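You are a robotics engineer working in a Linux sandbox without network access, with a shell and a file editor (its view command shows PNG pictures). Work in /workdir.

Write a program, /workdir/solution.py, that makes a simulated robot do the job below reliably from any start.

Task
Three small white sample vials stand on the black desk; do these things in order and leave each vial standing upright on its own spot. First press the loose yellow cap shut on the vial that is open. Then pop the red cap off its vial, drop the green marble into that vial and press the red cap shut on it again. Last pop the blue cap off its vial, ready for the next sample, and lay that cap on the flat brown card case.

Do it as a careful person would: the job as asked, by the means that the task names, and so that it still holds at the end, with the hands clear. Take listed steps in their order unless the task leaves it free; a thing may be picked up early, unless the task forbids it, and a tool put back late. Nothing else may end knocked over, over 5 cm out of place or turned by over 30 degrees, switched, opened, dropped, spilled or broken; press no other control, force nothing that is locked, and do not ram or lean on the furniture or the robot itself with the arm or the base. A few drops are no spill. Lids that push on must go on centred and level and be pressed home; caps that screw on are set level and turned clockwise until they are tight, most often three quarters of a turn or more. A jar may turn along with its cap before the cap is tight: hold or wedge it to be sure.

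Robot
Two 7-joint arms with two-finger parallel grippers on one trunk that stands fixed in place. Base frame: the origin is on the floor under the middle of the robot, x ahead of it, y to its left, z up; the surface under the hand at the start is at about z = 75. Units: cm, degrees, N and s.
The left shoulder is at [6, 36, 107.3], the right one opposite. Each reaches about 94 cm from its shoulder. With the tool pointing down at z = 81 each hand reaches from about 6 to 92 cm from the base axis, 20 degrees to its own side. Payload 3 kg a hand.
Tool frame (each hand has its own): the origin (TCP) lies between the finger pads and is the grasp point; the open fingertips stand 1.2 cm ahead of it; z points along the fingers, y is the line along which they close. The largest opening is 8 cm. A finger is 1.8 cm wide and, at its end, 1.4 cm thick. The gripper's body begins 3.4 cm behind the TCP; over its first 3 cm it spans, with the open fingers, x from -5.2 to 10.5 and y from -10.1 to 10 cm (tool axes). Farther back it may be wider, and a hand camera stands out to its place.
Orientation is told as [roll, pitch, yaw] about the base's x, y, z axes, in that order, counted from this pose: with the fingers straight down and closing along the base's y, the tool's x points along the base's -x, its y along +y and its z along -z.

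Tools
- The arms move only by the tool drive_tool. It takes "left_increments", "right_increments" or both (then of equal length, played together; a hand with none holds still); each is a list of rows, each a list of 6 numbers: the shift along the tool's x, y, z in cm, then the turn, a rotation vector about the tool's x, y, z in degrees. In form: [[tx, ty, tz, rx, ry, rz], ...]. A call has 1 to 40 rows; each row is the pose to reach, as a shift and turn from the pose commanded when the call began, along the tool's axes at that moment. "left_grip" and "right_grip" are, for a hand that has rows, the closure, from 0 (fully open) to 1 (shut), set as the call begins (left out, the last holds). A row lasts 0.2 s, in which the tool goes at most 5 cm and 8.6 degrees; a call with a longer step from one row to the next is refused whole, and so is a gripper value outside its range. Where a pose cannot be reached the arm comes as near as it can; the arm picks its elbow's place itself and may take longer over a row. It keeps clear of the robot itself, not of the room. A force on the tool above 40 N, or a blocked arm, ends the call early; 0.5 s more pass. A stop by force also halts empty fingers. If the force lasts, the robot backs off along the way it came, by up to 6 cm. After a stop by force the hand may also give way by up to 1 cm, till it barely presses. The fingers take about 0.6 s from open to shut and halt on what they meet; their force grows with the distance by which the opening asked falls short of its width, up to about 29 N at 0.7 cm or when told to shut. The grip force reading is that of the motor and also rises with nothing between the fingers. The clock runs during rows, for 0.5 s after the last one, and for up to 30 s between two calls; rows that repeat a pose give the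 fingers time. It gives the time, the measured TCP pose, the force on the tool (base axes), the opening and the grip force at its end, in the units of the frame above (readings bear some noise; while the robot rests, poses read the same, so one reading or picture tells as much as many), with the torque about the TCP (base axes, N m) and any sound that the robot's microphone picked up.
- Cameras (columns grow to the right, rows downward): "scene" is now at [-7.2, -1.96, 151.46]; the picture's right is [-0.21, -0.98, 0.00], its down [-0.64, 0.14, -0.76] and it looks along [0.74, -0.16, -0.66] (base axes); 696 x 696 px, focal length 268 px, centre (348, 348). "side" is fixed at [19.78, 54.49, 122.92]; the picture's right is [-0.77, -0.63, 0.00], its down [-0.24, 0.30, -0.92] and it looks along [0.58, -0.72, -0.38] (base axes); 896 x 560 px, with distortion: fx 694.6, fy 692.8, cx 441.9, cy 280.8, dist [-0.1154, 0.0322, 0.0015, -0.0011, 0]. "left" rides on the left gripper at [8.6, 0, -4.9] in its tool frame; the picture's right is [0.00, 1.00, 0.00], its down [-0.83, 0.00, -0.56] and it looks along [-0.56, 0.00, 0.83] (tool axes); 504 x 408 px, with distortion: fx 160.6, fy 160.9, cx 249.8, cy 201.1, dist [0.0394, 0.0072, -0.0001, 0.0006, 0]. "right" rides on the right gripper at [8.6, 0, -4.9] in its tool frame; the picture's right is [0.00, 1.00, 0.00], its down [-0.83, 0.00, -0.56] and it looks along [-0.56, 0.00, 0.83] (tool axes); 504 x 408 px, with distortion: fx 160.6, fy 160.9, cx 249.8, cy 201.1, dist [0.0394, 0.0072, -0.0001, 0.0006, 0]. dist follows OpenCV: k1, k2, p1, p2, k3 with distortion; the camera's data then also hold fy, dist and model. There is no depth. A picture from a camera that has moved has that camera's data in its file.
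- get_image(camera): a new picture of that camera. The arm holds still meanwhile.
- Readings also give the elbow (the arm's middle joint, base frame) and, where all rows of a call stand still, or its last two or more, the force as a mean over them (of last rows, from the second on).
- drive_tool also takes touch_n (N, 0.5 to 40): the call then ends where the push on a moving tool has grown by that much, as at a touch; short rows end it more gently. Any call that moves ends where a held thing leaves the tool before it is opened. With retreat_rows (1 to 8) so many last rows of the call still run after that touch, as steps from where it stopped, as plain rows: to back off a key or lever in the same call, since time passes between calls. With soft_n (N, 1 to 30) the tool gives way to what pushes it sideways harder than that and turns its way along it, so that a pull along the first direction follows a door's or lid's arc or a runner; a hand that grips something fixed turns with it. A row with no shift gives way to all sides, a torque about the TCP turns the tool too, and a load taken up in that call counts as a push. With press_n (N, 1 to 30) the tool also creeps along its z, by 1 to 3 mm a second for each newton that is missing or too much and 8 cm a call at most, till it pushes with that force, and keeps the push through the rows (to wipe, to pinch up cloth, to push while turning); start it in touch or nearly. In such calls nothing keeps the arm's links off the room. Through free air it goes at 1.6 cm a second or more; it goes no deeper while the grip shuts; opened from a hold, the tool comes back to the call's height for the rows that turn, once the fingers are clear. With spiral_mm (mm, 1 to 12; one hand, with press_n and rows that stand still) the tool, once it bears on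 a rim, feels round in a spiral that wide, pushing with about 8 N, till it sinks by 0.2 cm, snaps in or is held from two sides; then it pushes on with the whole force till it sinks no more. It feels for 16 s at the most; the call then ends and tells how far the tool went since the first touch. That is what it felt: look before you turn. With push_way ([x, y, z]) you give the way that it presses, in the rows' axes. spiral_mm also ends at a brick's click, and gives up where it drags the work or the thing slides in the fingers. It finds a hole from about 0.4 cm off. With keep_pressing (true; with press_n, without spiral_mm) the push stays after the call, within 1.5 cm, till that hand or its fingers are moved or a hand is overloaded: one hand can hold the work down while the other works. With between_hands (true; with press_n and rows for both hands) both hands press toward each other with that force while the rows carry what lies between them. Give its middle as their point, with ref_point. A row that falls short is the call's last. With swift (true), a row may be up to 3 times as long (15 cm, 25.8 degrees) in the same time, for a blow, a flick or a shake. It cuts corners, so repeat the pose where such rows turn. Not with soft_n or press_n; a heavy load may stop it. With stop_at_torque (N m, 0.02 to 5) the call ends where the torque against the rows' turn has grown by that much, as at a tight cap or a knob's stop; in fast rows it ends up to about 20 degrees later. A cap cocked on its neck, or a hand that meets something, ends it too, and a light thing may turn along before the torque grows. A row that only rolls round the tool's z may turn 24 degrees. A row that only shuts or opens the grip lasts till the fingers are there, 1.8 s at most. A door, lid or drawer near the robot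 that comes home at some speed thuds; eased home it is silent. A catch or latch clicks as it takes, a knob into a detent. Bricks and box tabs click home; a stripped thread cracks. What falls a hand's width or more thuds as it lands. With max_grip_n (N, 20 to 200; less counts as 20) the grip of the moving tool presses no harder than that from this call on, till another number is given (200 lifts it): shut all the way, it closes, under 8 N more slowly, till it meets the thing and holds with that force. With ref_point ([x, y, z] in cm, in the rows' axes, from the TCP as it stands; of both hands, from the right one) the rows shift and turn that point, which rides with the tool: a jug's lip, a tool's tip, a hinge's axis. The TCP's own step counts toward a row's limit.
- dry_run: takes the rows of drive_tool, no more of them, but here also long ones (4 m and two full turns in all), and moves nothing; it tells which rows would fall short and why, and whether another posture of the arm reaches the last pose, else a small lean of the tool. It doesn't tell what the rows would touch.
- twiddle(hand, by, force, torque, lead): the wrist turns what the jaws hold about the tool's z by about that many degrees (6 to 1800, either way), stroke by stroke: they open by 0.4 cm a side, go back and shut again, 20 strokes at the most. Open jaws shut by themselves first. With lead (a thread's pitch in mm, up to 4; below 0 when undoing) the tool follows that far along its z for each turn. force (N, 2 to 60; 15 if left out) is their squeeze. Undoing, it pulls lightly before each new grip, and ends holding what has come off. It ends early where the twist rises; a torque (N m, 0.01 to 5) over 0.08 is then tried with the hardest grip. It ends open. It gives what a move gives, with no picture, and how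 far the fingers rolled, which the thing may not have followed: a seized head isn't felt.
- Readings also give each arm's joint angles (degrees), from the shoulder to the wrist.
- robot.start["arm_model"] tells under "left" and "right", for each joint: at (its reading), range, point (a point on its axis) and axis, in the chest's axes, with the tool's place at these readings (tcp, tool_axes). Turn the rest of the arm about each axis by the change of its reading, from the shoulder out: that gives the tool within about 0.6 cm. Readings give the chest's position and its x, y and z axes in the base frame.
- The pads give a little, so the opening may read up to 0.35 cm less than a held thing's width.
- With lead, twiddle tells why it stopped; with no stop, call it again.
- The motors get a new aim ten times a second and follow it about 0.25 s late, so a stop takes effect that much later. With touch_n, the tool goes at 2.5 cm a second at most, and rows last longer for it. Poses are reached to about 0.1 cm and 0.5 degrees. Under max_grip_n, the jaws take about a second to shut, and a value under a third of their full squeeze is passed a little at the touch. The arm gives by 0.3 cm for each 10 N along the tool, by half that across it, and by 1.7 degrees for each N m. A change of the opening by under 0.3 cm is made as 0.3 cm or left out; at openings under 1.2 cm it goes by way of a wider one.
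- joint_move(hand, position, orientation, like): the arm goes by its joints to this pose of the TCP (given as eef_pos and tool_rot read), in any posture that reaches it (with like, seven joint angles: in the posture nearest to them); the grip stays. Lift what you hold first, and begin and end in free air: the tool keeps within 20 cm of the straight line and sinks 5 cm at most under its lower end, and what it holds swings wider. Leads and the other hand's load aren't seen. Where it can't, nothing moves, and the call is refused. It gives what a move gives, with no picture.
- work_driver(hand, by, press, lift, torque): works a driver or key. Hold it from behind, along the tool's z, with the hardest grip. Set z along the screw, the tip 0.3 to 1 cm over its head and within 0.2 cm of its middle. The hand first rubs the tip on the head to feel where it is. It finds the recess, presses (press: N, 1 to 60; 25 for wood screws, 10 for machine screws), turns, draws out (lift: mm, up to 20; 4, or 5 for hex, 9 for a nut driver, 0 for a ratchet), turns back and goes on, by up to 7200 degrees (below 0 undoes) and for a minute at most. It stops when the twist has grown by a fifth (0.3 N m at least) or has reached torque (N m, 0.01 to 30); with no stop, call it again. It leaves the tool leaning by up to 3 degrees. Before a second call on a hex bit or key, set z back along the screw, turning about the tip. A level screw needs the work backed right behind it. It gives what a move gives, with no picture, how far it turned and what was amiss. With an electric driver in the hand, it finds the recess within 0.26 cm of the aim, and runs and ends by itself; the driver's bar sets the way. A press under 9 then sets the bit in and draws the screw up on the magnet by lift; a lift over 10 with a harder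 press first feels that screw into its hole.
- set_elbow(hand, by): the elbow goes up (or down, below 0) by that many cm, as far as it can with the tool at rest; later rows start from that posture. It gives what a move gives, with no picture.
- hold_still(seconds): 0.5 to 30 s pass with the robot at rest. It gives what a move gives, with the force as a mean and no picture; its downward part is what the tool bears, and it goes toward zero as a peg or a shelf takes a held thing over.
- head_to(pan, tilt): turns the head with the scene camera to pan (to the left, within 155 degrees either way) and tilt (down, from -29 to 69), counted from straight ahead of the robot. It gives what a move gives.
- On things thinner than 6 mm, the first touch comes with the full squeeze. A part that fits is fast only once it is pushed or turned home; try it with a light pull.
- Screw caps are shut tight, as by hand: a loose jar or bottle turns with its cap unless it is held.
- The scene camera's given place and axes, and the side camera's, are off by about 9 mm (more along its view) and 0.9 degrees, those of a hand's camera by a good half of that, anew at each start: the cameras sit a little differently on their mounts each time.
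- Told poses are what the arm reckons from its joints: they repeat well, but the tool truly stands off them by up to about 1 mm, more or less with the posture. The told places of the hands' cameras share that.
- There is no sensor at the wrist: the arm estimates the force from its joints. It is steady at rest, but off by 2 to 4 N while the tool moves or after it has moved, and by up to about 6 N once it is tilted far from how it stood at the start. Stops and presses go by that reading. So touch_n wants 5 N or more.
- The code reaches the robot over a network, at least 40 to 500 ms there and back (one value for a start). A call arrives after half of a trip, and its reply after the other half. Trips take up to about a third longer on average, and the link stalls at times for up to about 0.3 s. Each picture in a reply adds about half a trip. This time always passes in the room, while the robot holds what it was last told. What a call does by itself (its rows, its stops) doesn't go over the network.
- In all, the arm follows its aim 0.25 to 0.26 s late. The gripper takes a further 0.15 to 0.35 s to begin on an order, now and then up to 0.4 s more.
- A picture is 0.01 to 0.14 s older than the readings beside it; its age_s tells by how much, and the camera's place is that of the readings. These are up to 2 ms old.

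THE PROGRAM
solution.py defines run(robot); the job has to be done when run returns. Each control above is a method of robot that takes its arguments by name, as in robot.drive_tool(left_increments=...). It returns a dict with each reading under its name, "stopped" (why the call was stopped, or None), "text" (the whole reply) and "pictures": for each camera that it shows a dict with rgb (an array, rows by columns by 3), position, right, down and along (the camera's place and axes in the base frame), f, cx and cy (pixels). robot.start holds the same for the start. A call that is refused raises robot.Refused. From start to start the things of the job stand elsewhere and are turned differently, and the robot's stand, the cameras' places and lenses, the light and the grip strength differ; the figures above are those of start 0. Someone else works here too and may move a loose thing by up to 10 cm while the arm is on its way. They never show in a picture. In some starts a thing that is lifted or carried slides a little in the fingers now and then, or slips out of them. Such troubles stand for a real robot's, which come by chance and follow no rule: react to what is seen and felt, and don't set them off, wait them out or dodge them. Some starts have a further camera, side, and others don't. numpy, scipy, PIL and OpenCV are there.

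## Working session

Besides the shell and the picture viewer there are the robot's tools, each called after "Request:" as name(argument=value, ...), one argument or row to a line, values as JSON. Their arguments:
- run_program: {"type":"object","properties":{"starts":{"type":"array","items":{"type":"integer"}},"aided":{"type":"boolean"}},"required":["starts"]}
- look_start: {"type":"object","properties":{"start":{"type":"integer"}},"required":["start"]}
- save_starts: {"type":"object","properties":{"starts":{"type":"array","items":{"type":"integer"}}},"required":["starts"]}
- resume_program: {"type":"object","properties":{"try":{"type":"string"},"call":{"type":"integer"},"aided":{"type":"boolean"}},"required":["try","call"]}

Start 0 reads:
t: 0.0
left_eef_pos: [60.53, 24.74, 102.25]
left_tool_rot: [0.0, 0.0, 0.0]
left_ft_force: [0.0, 0.0, 0.0]
left_ft_torque: [0.0, 0.0, 0.0]
left_width: 8.0
left_grip_force: 0.0
left_joint angles: [7.1, 4.5, 4.6, 120.4, -0.4, 55.1, 12.0]
left_elbow: [16.5, 34.01, 138.2]
right_eef_pos: [51.07, -24.76, 108.13]
right_tool_rot: [0.0, 0.0, 0.0]
right_ft_force: [0.0, 0.0, 0.0]
right_ft_torque: [0.0, 0.0, 0.0]
right_width: 8.0
right_grip_force: 0.1
right_joint angles: [6.1, -14.8, 7.5, 133.2, 2.2, 61.5, 12.3]
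right_elbow: [5.69, -35.0, 139.91]
chest position: [0.01, 0.01, 107.32]
chest axes: [[1.0, 0.0002, 0.0], [-0.0002, 1.0, 0.0], [0.0, 0.0, 1.0]]
head pan, tilt: [-12.1, 40.9]
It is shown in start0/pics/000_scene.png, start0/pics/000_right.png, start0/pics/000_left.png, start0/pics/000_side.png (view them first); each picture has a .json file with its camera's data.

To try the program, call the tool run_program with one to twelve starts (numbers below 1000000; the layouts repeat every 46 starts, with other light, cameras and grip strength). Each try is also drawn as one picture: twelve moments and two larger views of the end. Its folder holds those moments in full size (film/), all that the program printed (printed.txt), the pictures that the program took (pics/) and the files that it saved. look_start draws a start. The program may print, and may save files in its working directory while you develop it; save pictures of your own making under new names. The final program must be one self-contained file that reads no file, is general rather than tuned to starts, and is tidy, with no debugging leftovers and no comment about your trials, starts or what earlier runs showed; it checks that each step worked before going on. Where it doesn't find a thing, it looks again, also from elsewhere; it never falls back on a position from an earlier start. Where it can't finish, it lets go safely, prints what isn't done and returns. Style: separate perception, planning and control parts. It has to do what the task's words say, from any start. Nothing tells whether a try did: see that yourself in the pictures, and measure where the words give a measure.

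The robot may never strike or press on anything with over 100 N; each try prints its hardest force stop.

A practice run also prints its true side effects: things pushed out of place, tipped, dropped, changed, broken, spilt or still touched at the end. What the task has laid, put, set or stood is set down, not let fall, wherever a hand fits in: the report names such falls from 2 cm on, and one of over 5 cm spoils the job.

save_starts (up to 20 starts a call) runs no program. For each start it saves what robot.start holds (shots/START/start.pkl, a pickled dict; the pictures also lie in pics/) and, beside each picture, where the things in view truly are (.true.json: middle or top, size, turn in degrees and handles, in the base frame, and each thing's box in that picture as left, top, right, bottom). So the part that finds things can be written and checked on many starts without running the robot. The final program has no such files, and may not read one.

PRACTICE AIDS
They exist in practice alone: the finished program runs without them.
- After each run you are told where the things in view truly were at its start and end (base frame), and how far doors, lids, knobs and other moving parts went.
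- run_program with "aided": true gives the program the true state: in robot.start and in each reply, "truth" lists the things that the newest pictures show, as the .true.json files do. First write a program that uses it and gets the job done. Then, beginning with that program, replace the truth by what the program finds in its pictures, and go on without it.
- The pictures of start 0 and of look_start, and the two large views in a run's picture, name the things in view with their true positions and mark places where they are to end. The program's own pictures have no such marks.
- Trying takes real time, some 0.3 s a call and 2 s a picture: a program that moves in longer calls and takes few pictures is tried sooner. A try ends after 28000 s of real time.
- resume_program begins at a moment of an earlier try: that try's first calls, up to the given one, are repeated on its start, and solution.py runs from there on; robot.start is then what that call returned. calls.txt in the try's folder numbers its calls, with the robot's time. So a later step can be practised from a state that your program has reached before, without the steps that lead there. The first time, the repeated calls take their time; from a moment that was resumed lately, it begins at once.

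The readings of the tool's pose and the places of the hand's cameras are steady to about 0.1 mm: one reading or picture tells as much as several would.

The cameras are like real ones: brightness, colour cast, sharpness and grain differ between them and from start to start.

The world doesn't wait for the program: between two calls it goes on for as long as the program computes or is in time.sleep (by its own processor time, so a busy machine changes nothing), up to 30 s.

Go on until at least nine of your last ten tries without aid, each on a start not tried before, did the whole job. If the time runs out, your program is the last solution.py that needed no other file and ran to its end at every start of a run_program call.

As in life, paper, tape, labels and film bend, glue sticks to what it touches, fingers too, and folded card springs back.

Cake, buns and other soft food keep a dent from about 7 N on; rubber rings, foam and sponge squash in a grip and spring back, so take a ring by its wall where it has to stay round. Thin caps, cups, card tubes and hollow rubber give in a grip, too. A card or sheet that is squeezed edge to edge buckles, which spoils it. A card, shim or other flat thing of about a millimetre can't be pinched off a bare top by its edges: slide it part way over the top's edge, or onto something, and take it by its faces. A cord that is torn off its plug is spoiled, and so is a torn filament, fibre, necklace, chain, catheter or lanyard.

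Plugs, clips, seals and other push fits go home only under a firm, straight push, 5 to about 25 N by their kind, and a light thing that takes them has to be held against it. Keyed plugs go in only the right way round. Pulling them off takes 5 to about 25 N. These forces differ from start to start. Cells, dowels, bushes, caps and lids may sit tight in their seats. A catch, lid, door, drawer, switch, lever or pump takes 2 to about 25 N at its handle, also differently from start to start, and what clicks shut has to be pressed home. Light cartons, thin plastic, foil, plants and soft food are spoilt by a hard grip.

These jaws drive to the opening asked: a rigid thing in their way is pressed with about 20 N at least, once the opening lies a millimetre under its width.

```bash
cd /workdir; ls -laR . | head -60; cat start0/pics/*.json; nproc; python3 -c "import cv2, scipy, numpy; print(cv2.__version__, scipy.__version__, numpy.__version__)"
```

```text
.:
total 16
drwxr-xr-x  4 agent agent 4096 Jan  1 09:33 .
drwxr-xr-x 22 root  root  4096 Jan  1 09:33 ..
drwxr-xr-x  2 agent agent 4096 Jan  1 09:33 pics
drwxr-xr-x  3 agent agent 4096 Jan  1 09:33 start0

./pics:
total 8
drwxr-xr-x 2 agent agent 4096 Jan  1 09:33 .
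drwxr-xr-x 4 agent agent 4096 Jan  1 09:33 ..

./start0:
total 12
drwxr-xr-x 3 agent agent 4096 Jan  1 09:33 .
drwxr-xr-x 4 agent agent 4096 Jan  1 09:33 ..
drwxr-xr-x 2 agent agent 4096 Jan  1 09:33 pics

./start0/pics:
total 2020
drwxr-xr-x 2 agent agent   4096 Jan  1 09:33 .
drwxr-xr-x 3 agent agent   4096 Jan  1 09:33 ..
-rw-r--r-- 1 agent agent    270 Jan  1  1970 000_left.json
-rw-r--r-- 1 agent agent 299132 Jan  1  1970 000_left.png
-rw-r--r-- 1 agent agent    272 Jan  1  1970 000_right.json
-rw-r--r-- 1 agent agent 268010 Jan  1  1970 000_right.png
-rw-r--r-- 1 agent agent    194 Jan  1  1970 000_scene.json
-rw-r--r-- 1 agent agent 747111 Jan  1  1970 000_scene.png
-rw-r--r-- 1 agent agent    276 Jan  1  1970 000_side.json
-rw-r--r-- 1 agent agent 719675 Jan  1  1970 000_side.png
{"position": [51.94, 24.68, 107.12], "right": [-0.0006, 1.0, 0.0003], "down": [0.8263, 0.0004, 0.5632], "along": [0.5632, 0.0006, -0.8263], "f": 160.6, "cx": 249.8, "cy": 201.1, "fy": 160.9, "dist": [0.0394, 0.0072, -0.0001, 0.0006, 0], "model": "radial", "age_s": 0.03}{"position": [42.42, -24.79, 113.09], "right": [0.0003, 1.0, 0.0004], "down": [0.8269, -0.0005, 0.5624], "along": [0.5624, 0.0001, -0.8269], "f": 160.6, "cx": 249.8, "cy": 201.1, "fy": 160.9, "dist": [0.0394, 0.0072, -0.0001, 0.0006, 0], "model": "radial", "age_s": 0.045}{"position": [-7.2, -1.96, 151.46], "right": [-0.2091, -0.9779, 0.0], "down": [-0.6407, 0.137, -0.7554], "along": [0.7387, -0.158, -0.6552], "f": 268.0, "cx": 348.0, "cy": 348.0, "age_s": 0.047}{"position": [19.78, 54.49, 122.92], "right": [-0.7744, -0.6327, 0.0], "down": [-0.2423, 0.2965, -0.9238], "along": [0.5845, -0.7154, -0.3829], "f": 694.6, "cx": 441.9, "cy": 280.8, "fy": 692.8, "dist": [-0.1154, 0.0322, 0.0015, -0.0011, 0], "model": "radial", "age_s":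 0.029}2
4.12.0 1.16.1 2.3.5
```

View /workdir/start0/pics/000_scene.png

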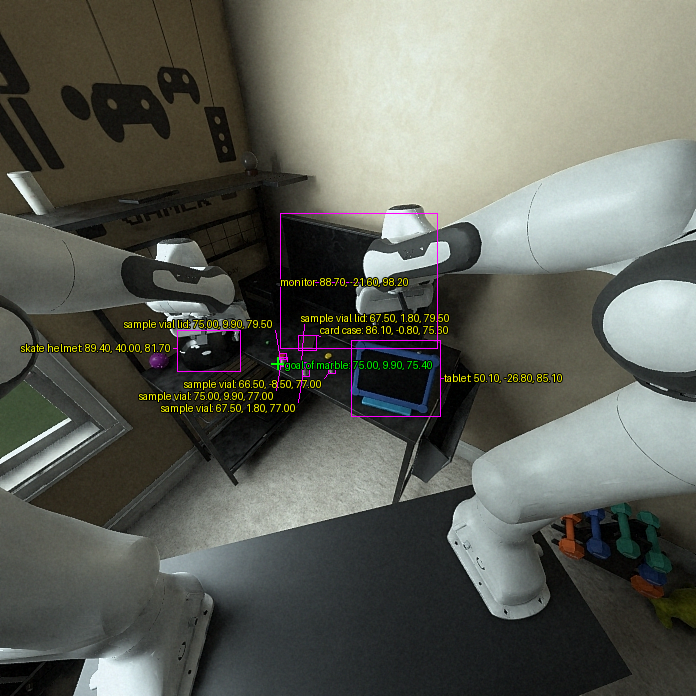

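View /workdir/start0/pics/000_right.png

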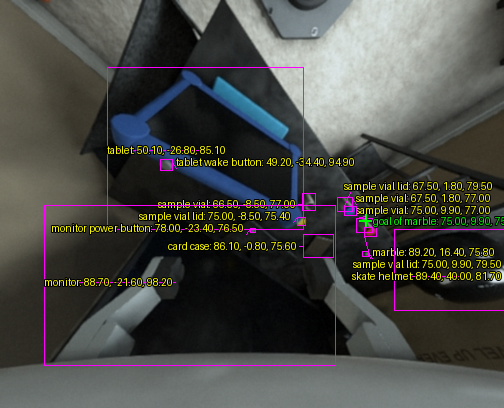

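View /workdir/start0/pics/000_left.png

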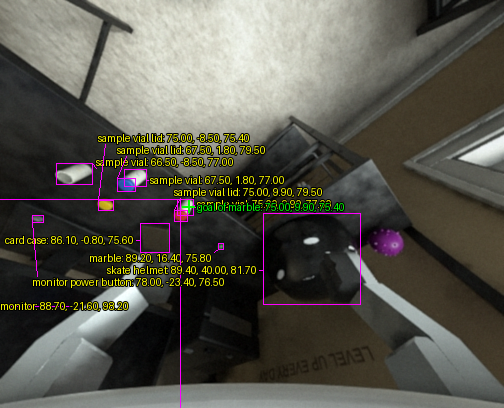

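View /workdir/start0/pics/000_side.png

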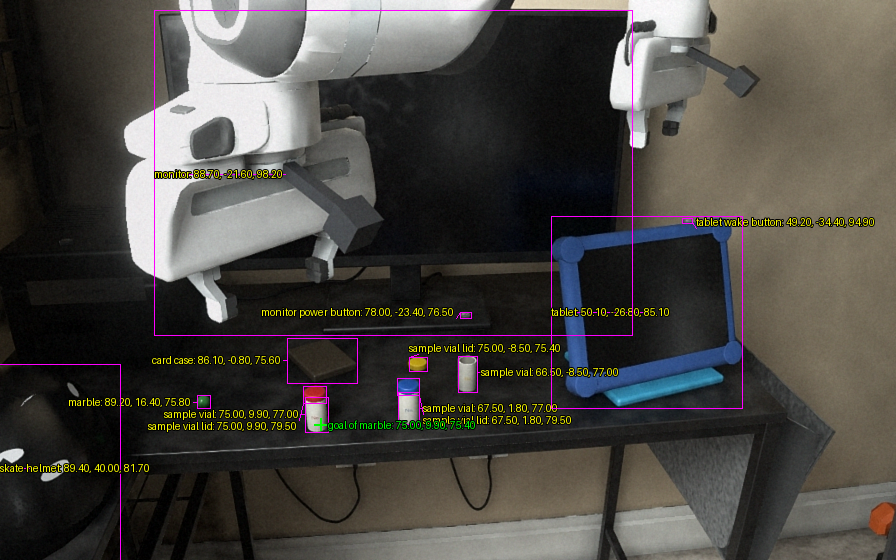

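Request:
save_starts(
  starts=[0,1,2,3,4,5,6,7,8,9,10,11,12,13,14,15,16,17,18,19],
)

```text
shots/0: start.pkl, pics/000_scene.true.json, pics/000_right.true.json, pics/000_left.true.json, pics/000_side.true.json
shots/1: start.pkl, pics/000_scene.true.json, pics/000_right.true.json, pics/000_left.true.json, pics/000_side.true.json
shots/2: start.pkl, pics/000_scene.true.json, pics/000_right.true.json, pics/000_left.true.json, pics/000_side.true.json
shots/3: start.pkl, pics/000_scene.true.json, pics/000_right.true.json, pics/000_left.true.json, pics/000_side.true.json
shots/4: start.pkl, pics/000_scene.true.json, pics/000_right.true.json, pics/000_left.true.json, pics/000_side.true.json
shots/5: start.pkl, pics/000_scene.true.json, pics/000_right.true.json, pics/000_left.true.json, pics/000_side.true.json
shots/6: start.pkl, pics/000_scene.true.json, pics/000_right.true.json, pics/000_left.true.json, pics/000_side.true.json
shots/7: start.pkl, pics/000_scene.true.json, pics/000_right.true.json, pics/000_left.true.json, pics/000_side.true.json
shots/8: start.pkl, pics/000_scene.true.json, pics/000_right.true.json, pics/000_left.true.json, pics/000_side.true.json
shots/9: start.pkl, pics/000_scene.true.json, pics/000_right.true.json, pics/000_left.true.json, pics/000_side.true.json
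shots/10: start.pkl, pics/000_scene.true.json, pics/000_right.true.json, pics/000_left.true.json, pics/000_side.true.json
shots/11: start.pkl, pics/000_scene.true.json, pics/000_right.true.json, pics/000_left.true.json, pics/000_side.true.json
shots/12: start.pkl, pics/000_scene.true.json, pics/000_right.true.json, pics/000_left.true.json, pics/000_side.true.json
shots/13: start.pkl, pics/000_scene.true.json, pics/000_right.true.json, pics/000_left.true.json, pics/000_side.true.json
shots/14: start.pkl, pics/000_scene.true.json, pics/000_right.true.json, pics/000_left.true.json, pics/000_side.true.json
shots/15: start.pkl, pics/000_scene.true.json, pics/000_right.true.json, pics/000_left.true.json, pics/000_side.true.json
shots/16: start.pkl, pics/000_scene.true.json, pics/000_right.true.json, pics/000_left.true.json, pics/000_side.true.json
shots/17: start.pkl, pics/000_scene.true.json, pics/000_right.true.json, pics/000_left.true.json, pics/000_side.true.json
shots/18: start.pkl, pics/000_scene.true.json, pics/000_right.true.json, pics/000_left.true.json, pics/000_side.true.json
shots/19: start.pkl, pics/000_scene.true.json, pics/000_right.true.json, pics/000_left.true.json, pics/000_side.true.json
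```

```bash
cd /workdir; ls -la shots/0 shots/0/pics; cat shots/0/pics/000_side.true.json; python3 -c "
import pickle
s=pickle.load(open('shots/0/start.pkl','rb'))
for k,v in s.items():
    if k=='pictures':
        for c,p in v.items(): print(c,{a:(b if a!='rgb' else b.shape) for a,b in p.items()})
    else: print(k,repr(v))
"
```

```text
shots/0:
total 4112
drwxr-xr-x  3 agent agent    4096 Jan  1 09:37 .
drwxr-xr-x 22 agent agent    4096 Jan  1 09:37 ..
drwxr-xr-x  2 agent agent    4096 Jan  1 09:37 pics
-rw-r--r--  1 agent agent 4197675 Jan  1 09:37 start.pkl

shots/0/pics:
total 2096
drwxr-xr-x 2 agent agent   4096 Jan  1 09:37 .
drwxr-xr-x 3 agent agent   4096 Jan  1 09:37 ..
-rw-r--r-- 1 agent agent    270 Jan  1  1970 000_left.json
-rw-r--r-- 1 agent agent 296827 Jan  1  1970 000_left.png
-rw-r--r-- 1 agent agent   2266 Jan  1  1970 000_left.true.json
-rw-r--r-- 1 agent agent    272 Jan  1  1970 000_right.json
-rw-r--r-- 1 agent agent 264182 Jan  1  1970 000_right.png
-rw-r--r-- 1 agent agent   2327 Jan  1  1970 000_right.true.json
-rw-r--r-- 1 agent agent    194 Jan  1  1970 000_scene.json
-rw-r--r-- 1 agent agent 779020 Jan  1  1970 000_scene.png
-rw-r--r-- 1 agent agent   2213 Jan  1  1970 000_scene.true.json
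-rw-r--r-- 1 agent agent    276 Jan  1  1970 000_side.json
-rw-r--r-- 1 agent agent 755327 Jan  1  1970 000_side.png
-rw-r--r-- 1 agent agent   2328 Jan  1  1970 000_side.true.json
{"time_s": 0.0, "things": [{"name": "sample vial", "centre": [66.5, -8.5, 77.0], "size": [2.4, 2.4, 4.0], "yaw": -135.0, "tilt": 0, "foot_top_z": [75.0, 79.0], "box": [458, 356, 477, 392]}, {"name": "sample vial", "centre": [75.0, 9.9, 77.0], "size": [2.4, 2.4, 4.0], "yaw": -135.0, "tilt": 0, "foot_top_z": [75.0, 79.0], "box": [305, 397, 328, 432]}, {"name": "marble", "centre": [89.2, 16.4, 75.8], "size": [1.6, 1.6, 1.6], "yaw": 146.0, "tilt": 0, "foot_top_z": [75.0, 76.6], "box": [197, 395, 210, 408]}, {"name": "sample", "top": [75.0, 9.9, 75.4], "size": [1.4, 1.4], "yaw": -135.0}, {"name": "sample vial", "centre": [67.5, 1.8, 77.0], "size": [2.4, 2.4, 4.0], "yaw": -135.0, "tilt": 0, "foot_top_z": [75.0, 79.0], "box": [398, 392, 419, 424]}, {"name": "card case", "centre": [86.1, -0.8, 75.6], "size": [6.5, 9.0, 1.2], "yaw": -106.0, "tilt": 0, "foot_top_z": [75.0, 76.2], "box": [287, 338, 357, 383]}, {"name": "tablet wake button", "centre": [49.2, -34.4, 94.9], "handles": [[49.2, -34.4, 95.2]], "moves": "slides", "axis": [-0.29, 0.18, -0.94], "now": -0.0, "shut_open": [0.0, 0.3], "box": [682, 218, 692, 223]}, {"name": "tablet", "centre": [50.1, -26.8, 85.1], "size": [26.8, 14.0, 20.2], "yaw": -121.0, "tilt": 0, "foot_top_z": [75.0, 95.2], "box": [551, 216, 742, 408]}, {"name": "sample vial lid", "centre": [75.0, 9.9, 79.5], "size": [2.6, 2.6, 0.9], "yaw": -135.0, "tilt": 0, "foot_top_z": [79.0, 79.9], "box": [303, 386, 326, 403]}, {"name": "sample vial lid", "centre": [67.5, 1.8, 79.5], "size": [2.6, 2.6, 0.9], "yaw": -135.0, "tilt": 0, "foot_top_z": [79.0, 79.9], "box": [397, 378, 419, 395]},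 {"name": "monitor", "centre": [88.7, -21.6, 98.2], "size": [66.0, 17.0, 46.5], "yaw": -137.0, "tilt": 0, "foot_top_z": [75.0, 121.5], "box": [154, 10, 632, 335]}, {"name": "skate helmet", "centre": [89.4, 40.0, 81.7], "size": [21.2, 24.4, 13.5], "yaw": -135.0, "tilt": 0, "foot_top_z": [75.0, 88.5], "box": [-25, 364, 120, 576]}, {"name": "monitor power button", "centre": [78.0, -23.4, 76.5], "handles": [[78.0, -23.4, 76.7]], "moves": "slides", "axis": [0.0, 0.0, -1.0], "now": -0.0, "shut_open": [0.0, 0.3], "box": [460, 312, 471, 318]}, {"name": "sample vial lid", "centre": [75.0, -8.5, 75.4], "size": [2.6, 2.6, 0.9], "yaw": -135.0, "tilt": 0, "foot_top_z": [75.0, 75.9], "box": [409, 357, 427, 371]}]}stopped None
text 't: 0.0\nleft_eef_pos: [60.53, 24.74, 102.25]\nleft_tool_rot: [0.0, 0.0, 0.0]\nleft_ft_force: [0.0, 0.0, 0.0]\nleft_ft_torque: [0.0, 0.0, 0.0]\nleft_width: 8.0\nleft_grip_force: 0.0\nleft_joint angles: [7.1, 4.5, 4.6, 120.4, -0.4, 55.1, 12.0]\nleft_elbow: [16.5, 34.01, 138.2]\nright_eef_pos: [51.07, -24.76, 108.13]\nright_tool_rot: [0.0, 0.0, 0.0]\nright_ft_force: [0.0, 0.0, 0.0]\nright_ft_torque: [0.0, 0.0, 0.0]\nright_width: 8.0\nright_grip_force: 0.1\nright_joint angles: [6.1, -14.8, 7.5, 133.2, 2.2, 61.5, 12.3]\nright_elbow: [5.69, -35.0, 139.91]\nchest position: [0.01, 0.01, 107.32]\nchest axes: [[1.0, 0.0002, 0.0], [-0.0002, 1.0, 0.0], [0.0, 0.0, 1.0]]\nhead pan, tilt: [-12.1, 40.9]'
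t 0.0
left_eef_pos [60.53, 24.74, 102.25]
left_tool_rot [0.0, 0.0, 0.0]
left_ft_force [0.0, 0.0, 0.0]
left_ft_torque [0.0, 0.0, 0.0]
left_width 8.0
left_grip_force 0.0
left_joint angles [7.1, 4.5, 4.6, 120.4, -0.4, 55.1, 12.0]
left_elbow [16.5, 34.01, 138.2]
right_eef_pos [51.07, -24.76, 108.13]
right_tool_rot [0.0, 0.0, 0.0]
right_ft_force [0.0, 0.0, 0.0]
right_ft_torque [0.0, 0.0, 0.0]
right_width 8.0
right_grip_force 0.1
right_joint angles [6.1, -14.8, 7.5, 133.2, 2.2, 61.5, 12.3]
right_elbow [5.69, -35.0, 139.91]
chest position [0.01, 0.01, 107.32]
chest axes [[1.0, 0.0002, 0.0], [-0.0002, 1.0, 0.0], [0.0, 0.0, 1.0]]
head pan, tilt [-12.1, 40.9]
scene {'position': array([ -7.2 ,  -1.96, 151.46]), 'right': array([-0.2091, -0.9779,  0.    ]), 'down': array([-0.6407,  0.137 , -0.7554]), 'along': array([ 0.7387, -0.158 , -0.6552]), 'f': 268.0, 'cx': 348.0, 'cy': 348.0, 'age_s': 0.047, 'rgb': (696, 696, 3)}
right {'position': array([ 42.42, -24.79, 113.09]), 'right': array([3.e-04, 1.e+00, 4.e-04]), 'down': array([ 8.269e-01, -5.000e-04,  5.624e-01]), 'along': array([ 5.624e-01,  1.000e-04, -8.269e-01]), 'f': 160.6, 'cx': 249.8, 'cy': 201.1, 'fy': 160.9, 'dist': array([ 0.0394,  0.0072, -0.0001,  0.0006,  0.    ]), 'model': 'radial', 'age_s': 0.045, 'rgb': (408, 504, 3)}
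left {'position': array([ 51.94,  24.68, 107.12]), 'right': array([-6.e-04,  1.e+00,  3.e-04]), 'down': array([8.263e-01, 4.000e-04, 5.632e-01]), 'along': array([ 5.632e-01,  6.000e-04, -8.263e-01]), 'f': 160.6, 'cx': 249.8, 'cy': 201.1, 'fy': 160.9, 'dist': array([ 0.0394,  0.0072, -0.0001,  0.0006,  0.    ]), 'model': 'radial', 'age_s': 0.03, 'rgb': (408, 504, 3)}
side {'position': array([ 19.78,  54.49, 122.92]), 'right': array([-0.7744, -0.6327,  0.    ]), 'down': array([-0.2423,  0.2965, -0.9238]), 'along': array([ 0.5845, -0.7154, -0.3829]), 'f': 694.6, 'cx': 441.9, 'cy': 280.8, 'fy': 692.8, 'dist': array([-0.1154,  0.0322,  0.0015, -0.0011,  0.    ]), 'model': 'radial', 'age_s': 0.029, 'rgb': (560, 896, 3)}
arm_model {'left': {'at': [7.15, 4.48, 4.61, 120.45, -0.44, 55.09, 12.02], 'range': [[-164.0, 164.0], [-99.0, 99.0], [-164.0, 164.0], [6.0, 174.0], [-164.0, 164.0], [-33.0, 179.0], [-209.0, 119.0]], 'point': [[6.0, 36.0, 0.0], [6.0, 36.0, 0.0], [8.45, 35.69, 31.5], [16.5, 34.02, 30.86], [51.93, 26.55, 15.65], [51.93, 26.55, 15.65], [60.54, 24.73, 4.95]], 'axis': [[0.0, 0.0, -1.0], [0.1244, 0.9922, 0.0], [-0.0775, 0.0097, -0.9969], [0.2035, 0.9791, -0.0063], [-0.8022, 0.1704, 0.5723], [0.2078, 0.9782, 0.0], [-0.0001, 0.0, 1.0]], 'slides': [False, False, False, False, False, False, False], 'tcp': [60.54, 24.73, -5.05], 'tool_axes': [[-1.0, -0.0005, -0.0001], [-0.0005, 1.0, 0.0], [0.0001, 0.0, -1.0]]}, 'right': {'at': [6.09, -14.81, 7.45, 133.24, 2.18, 61.51, 12.29], 'range': [[-164.0, 164.0], [-99.0, 99.0], [-164.0, 164.0], [6.0, 174.0], [-164.0, 164.0], [-33.0, 179.0], [-209.0, 119.0]], 'point': [[6.0, -36.0, 0.0], [6.0, -36.0, 0.0], [-2.03, -36.86, 30.55], [5.72, -34.95, 32.64], [42.47, -26.65, 21.54], [42.47, -26.65, 21.54], [51.06, -24.78, 10.83]], 'axis': [[0.0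, 0.0, 1.0], [-0.1061, 0.9944, 0.0], [-0.2541, -0.0271, 0.9668], [-0.2299, 0.9727, -0.0331], [0.8585, 0.1866, -0.4777], [-0.2123, 0.9772, 0.0004], [-0.0008, 0.0002, -1.0]], 'slides': [False, False, False, False, False, False, False], 'tcp': [51.05, -24.77, 0.83], 'tool_axes': [[-1.0, 0.0005, 0.0008], [0.0005, 1.0, 0.0002], [-0.0008, 0.0002, -1.0]]}}
```

Request:
save_starts(
  starts=[20,21,22,23,24,25,26,27,28,29],
)

```text
shots/20: start.pkl, pics/000_scene.true.json, pics/000_right.true.json, pics/000_left.true.json, pics/000_side.true.json
shots/21: start.pkl, pics/000_scene.true.json, pics/000_right.true.json, pics/000_left.true.json, pics/000_side.true.json
shots/22: start.pkl, pics/000_scene.true.json, pics/000_right.true.json, pics/000_left.true.json, pics/000_side.true.json
shots/23: start.pkl, pics/000_scene.true.json, pics/000_right.true.json, pics/000_left.true.json, pics/000_side.true.json
shots/24: start.pkl, pics/000_scene.true.json, pics/000_right.true.json, pics/000_left.true.json, pics/000_side.true.json
shots/25: start.pkl, pics/000_scene.true.json, pics/000_right.true.json, pics/000_left.true.json, pics/000_side.true.json
shots/26: start.pkl, pics/000_scene.true.json, pics/000_right.true.json, pics/000_left.true.json, pics/000_side.true.json
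shots/27: start.pkl, pics/000_scene.true.json, pics/000_right.true.json, pics/000_left.true.json, pics/000_side.true.json
shots/28: start.pkl, pics/000_scene.true.json, pics/000_right.true.json, pics/000_left.true.json, pics/000_side.true.json
shots/29: start.pkl, pics/000_scene.true.json, pics/000_right.true.json, pics/000_left.true.json, pics/000_side.true.json
```

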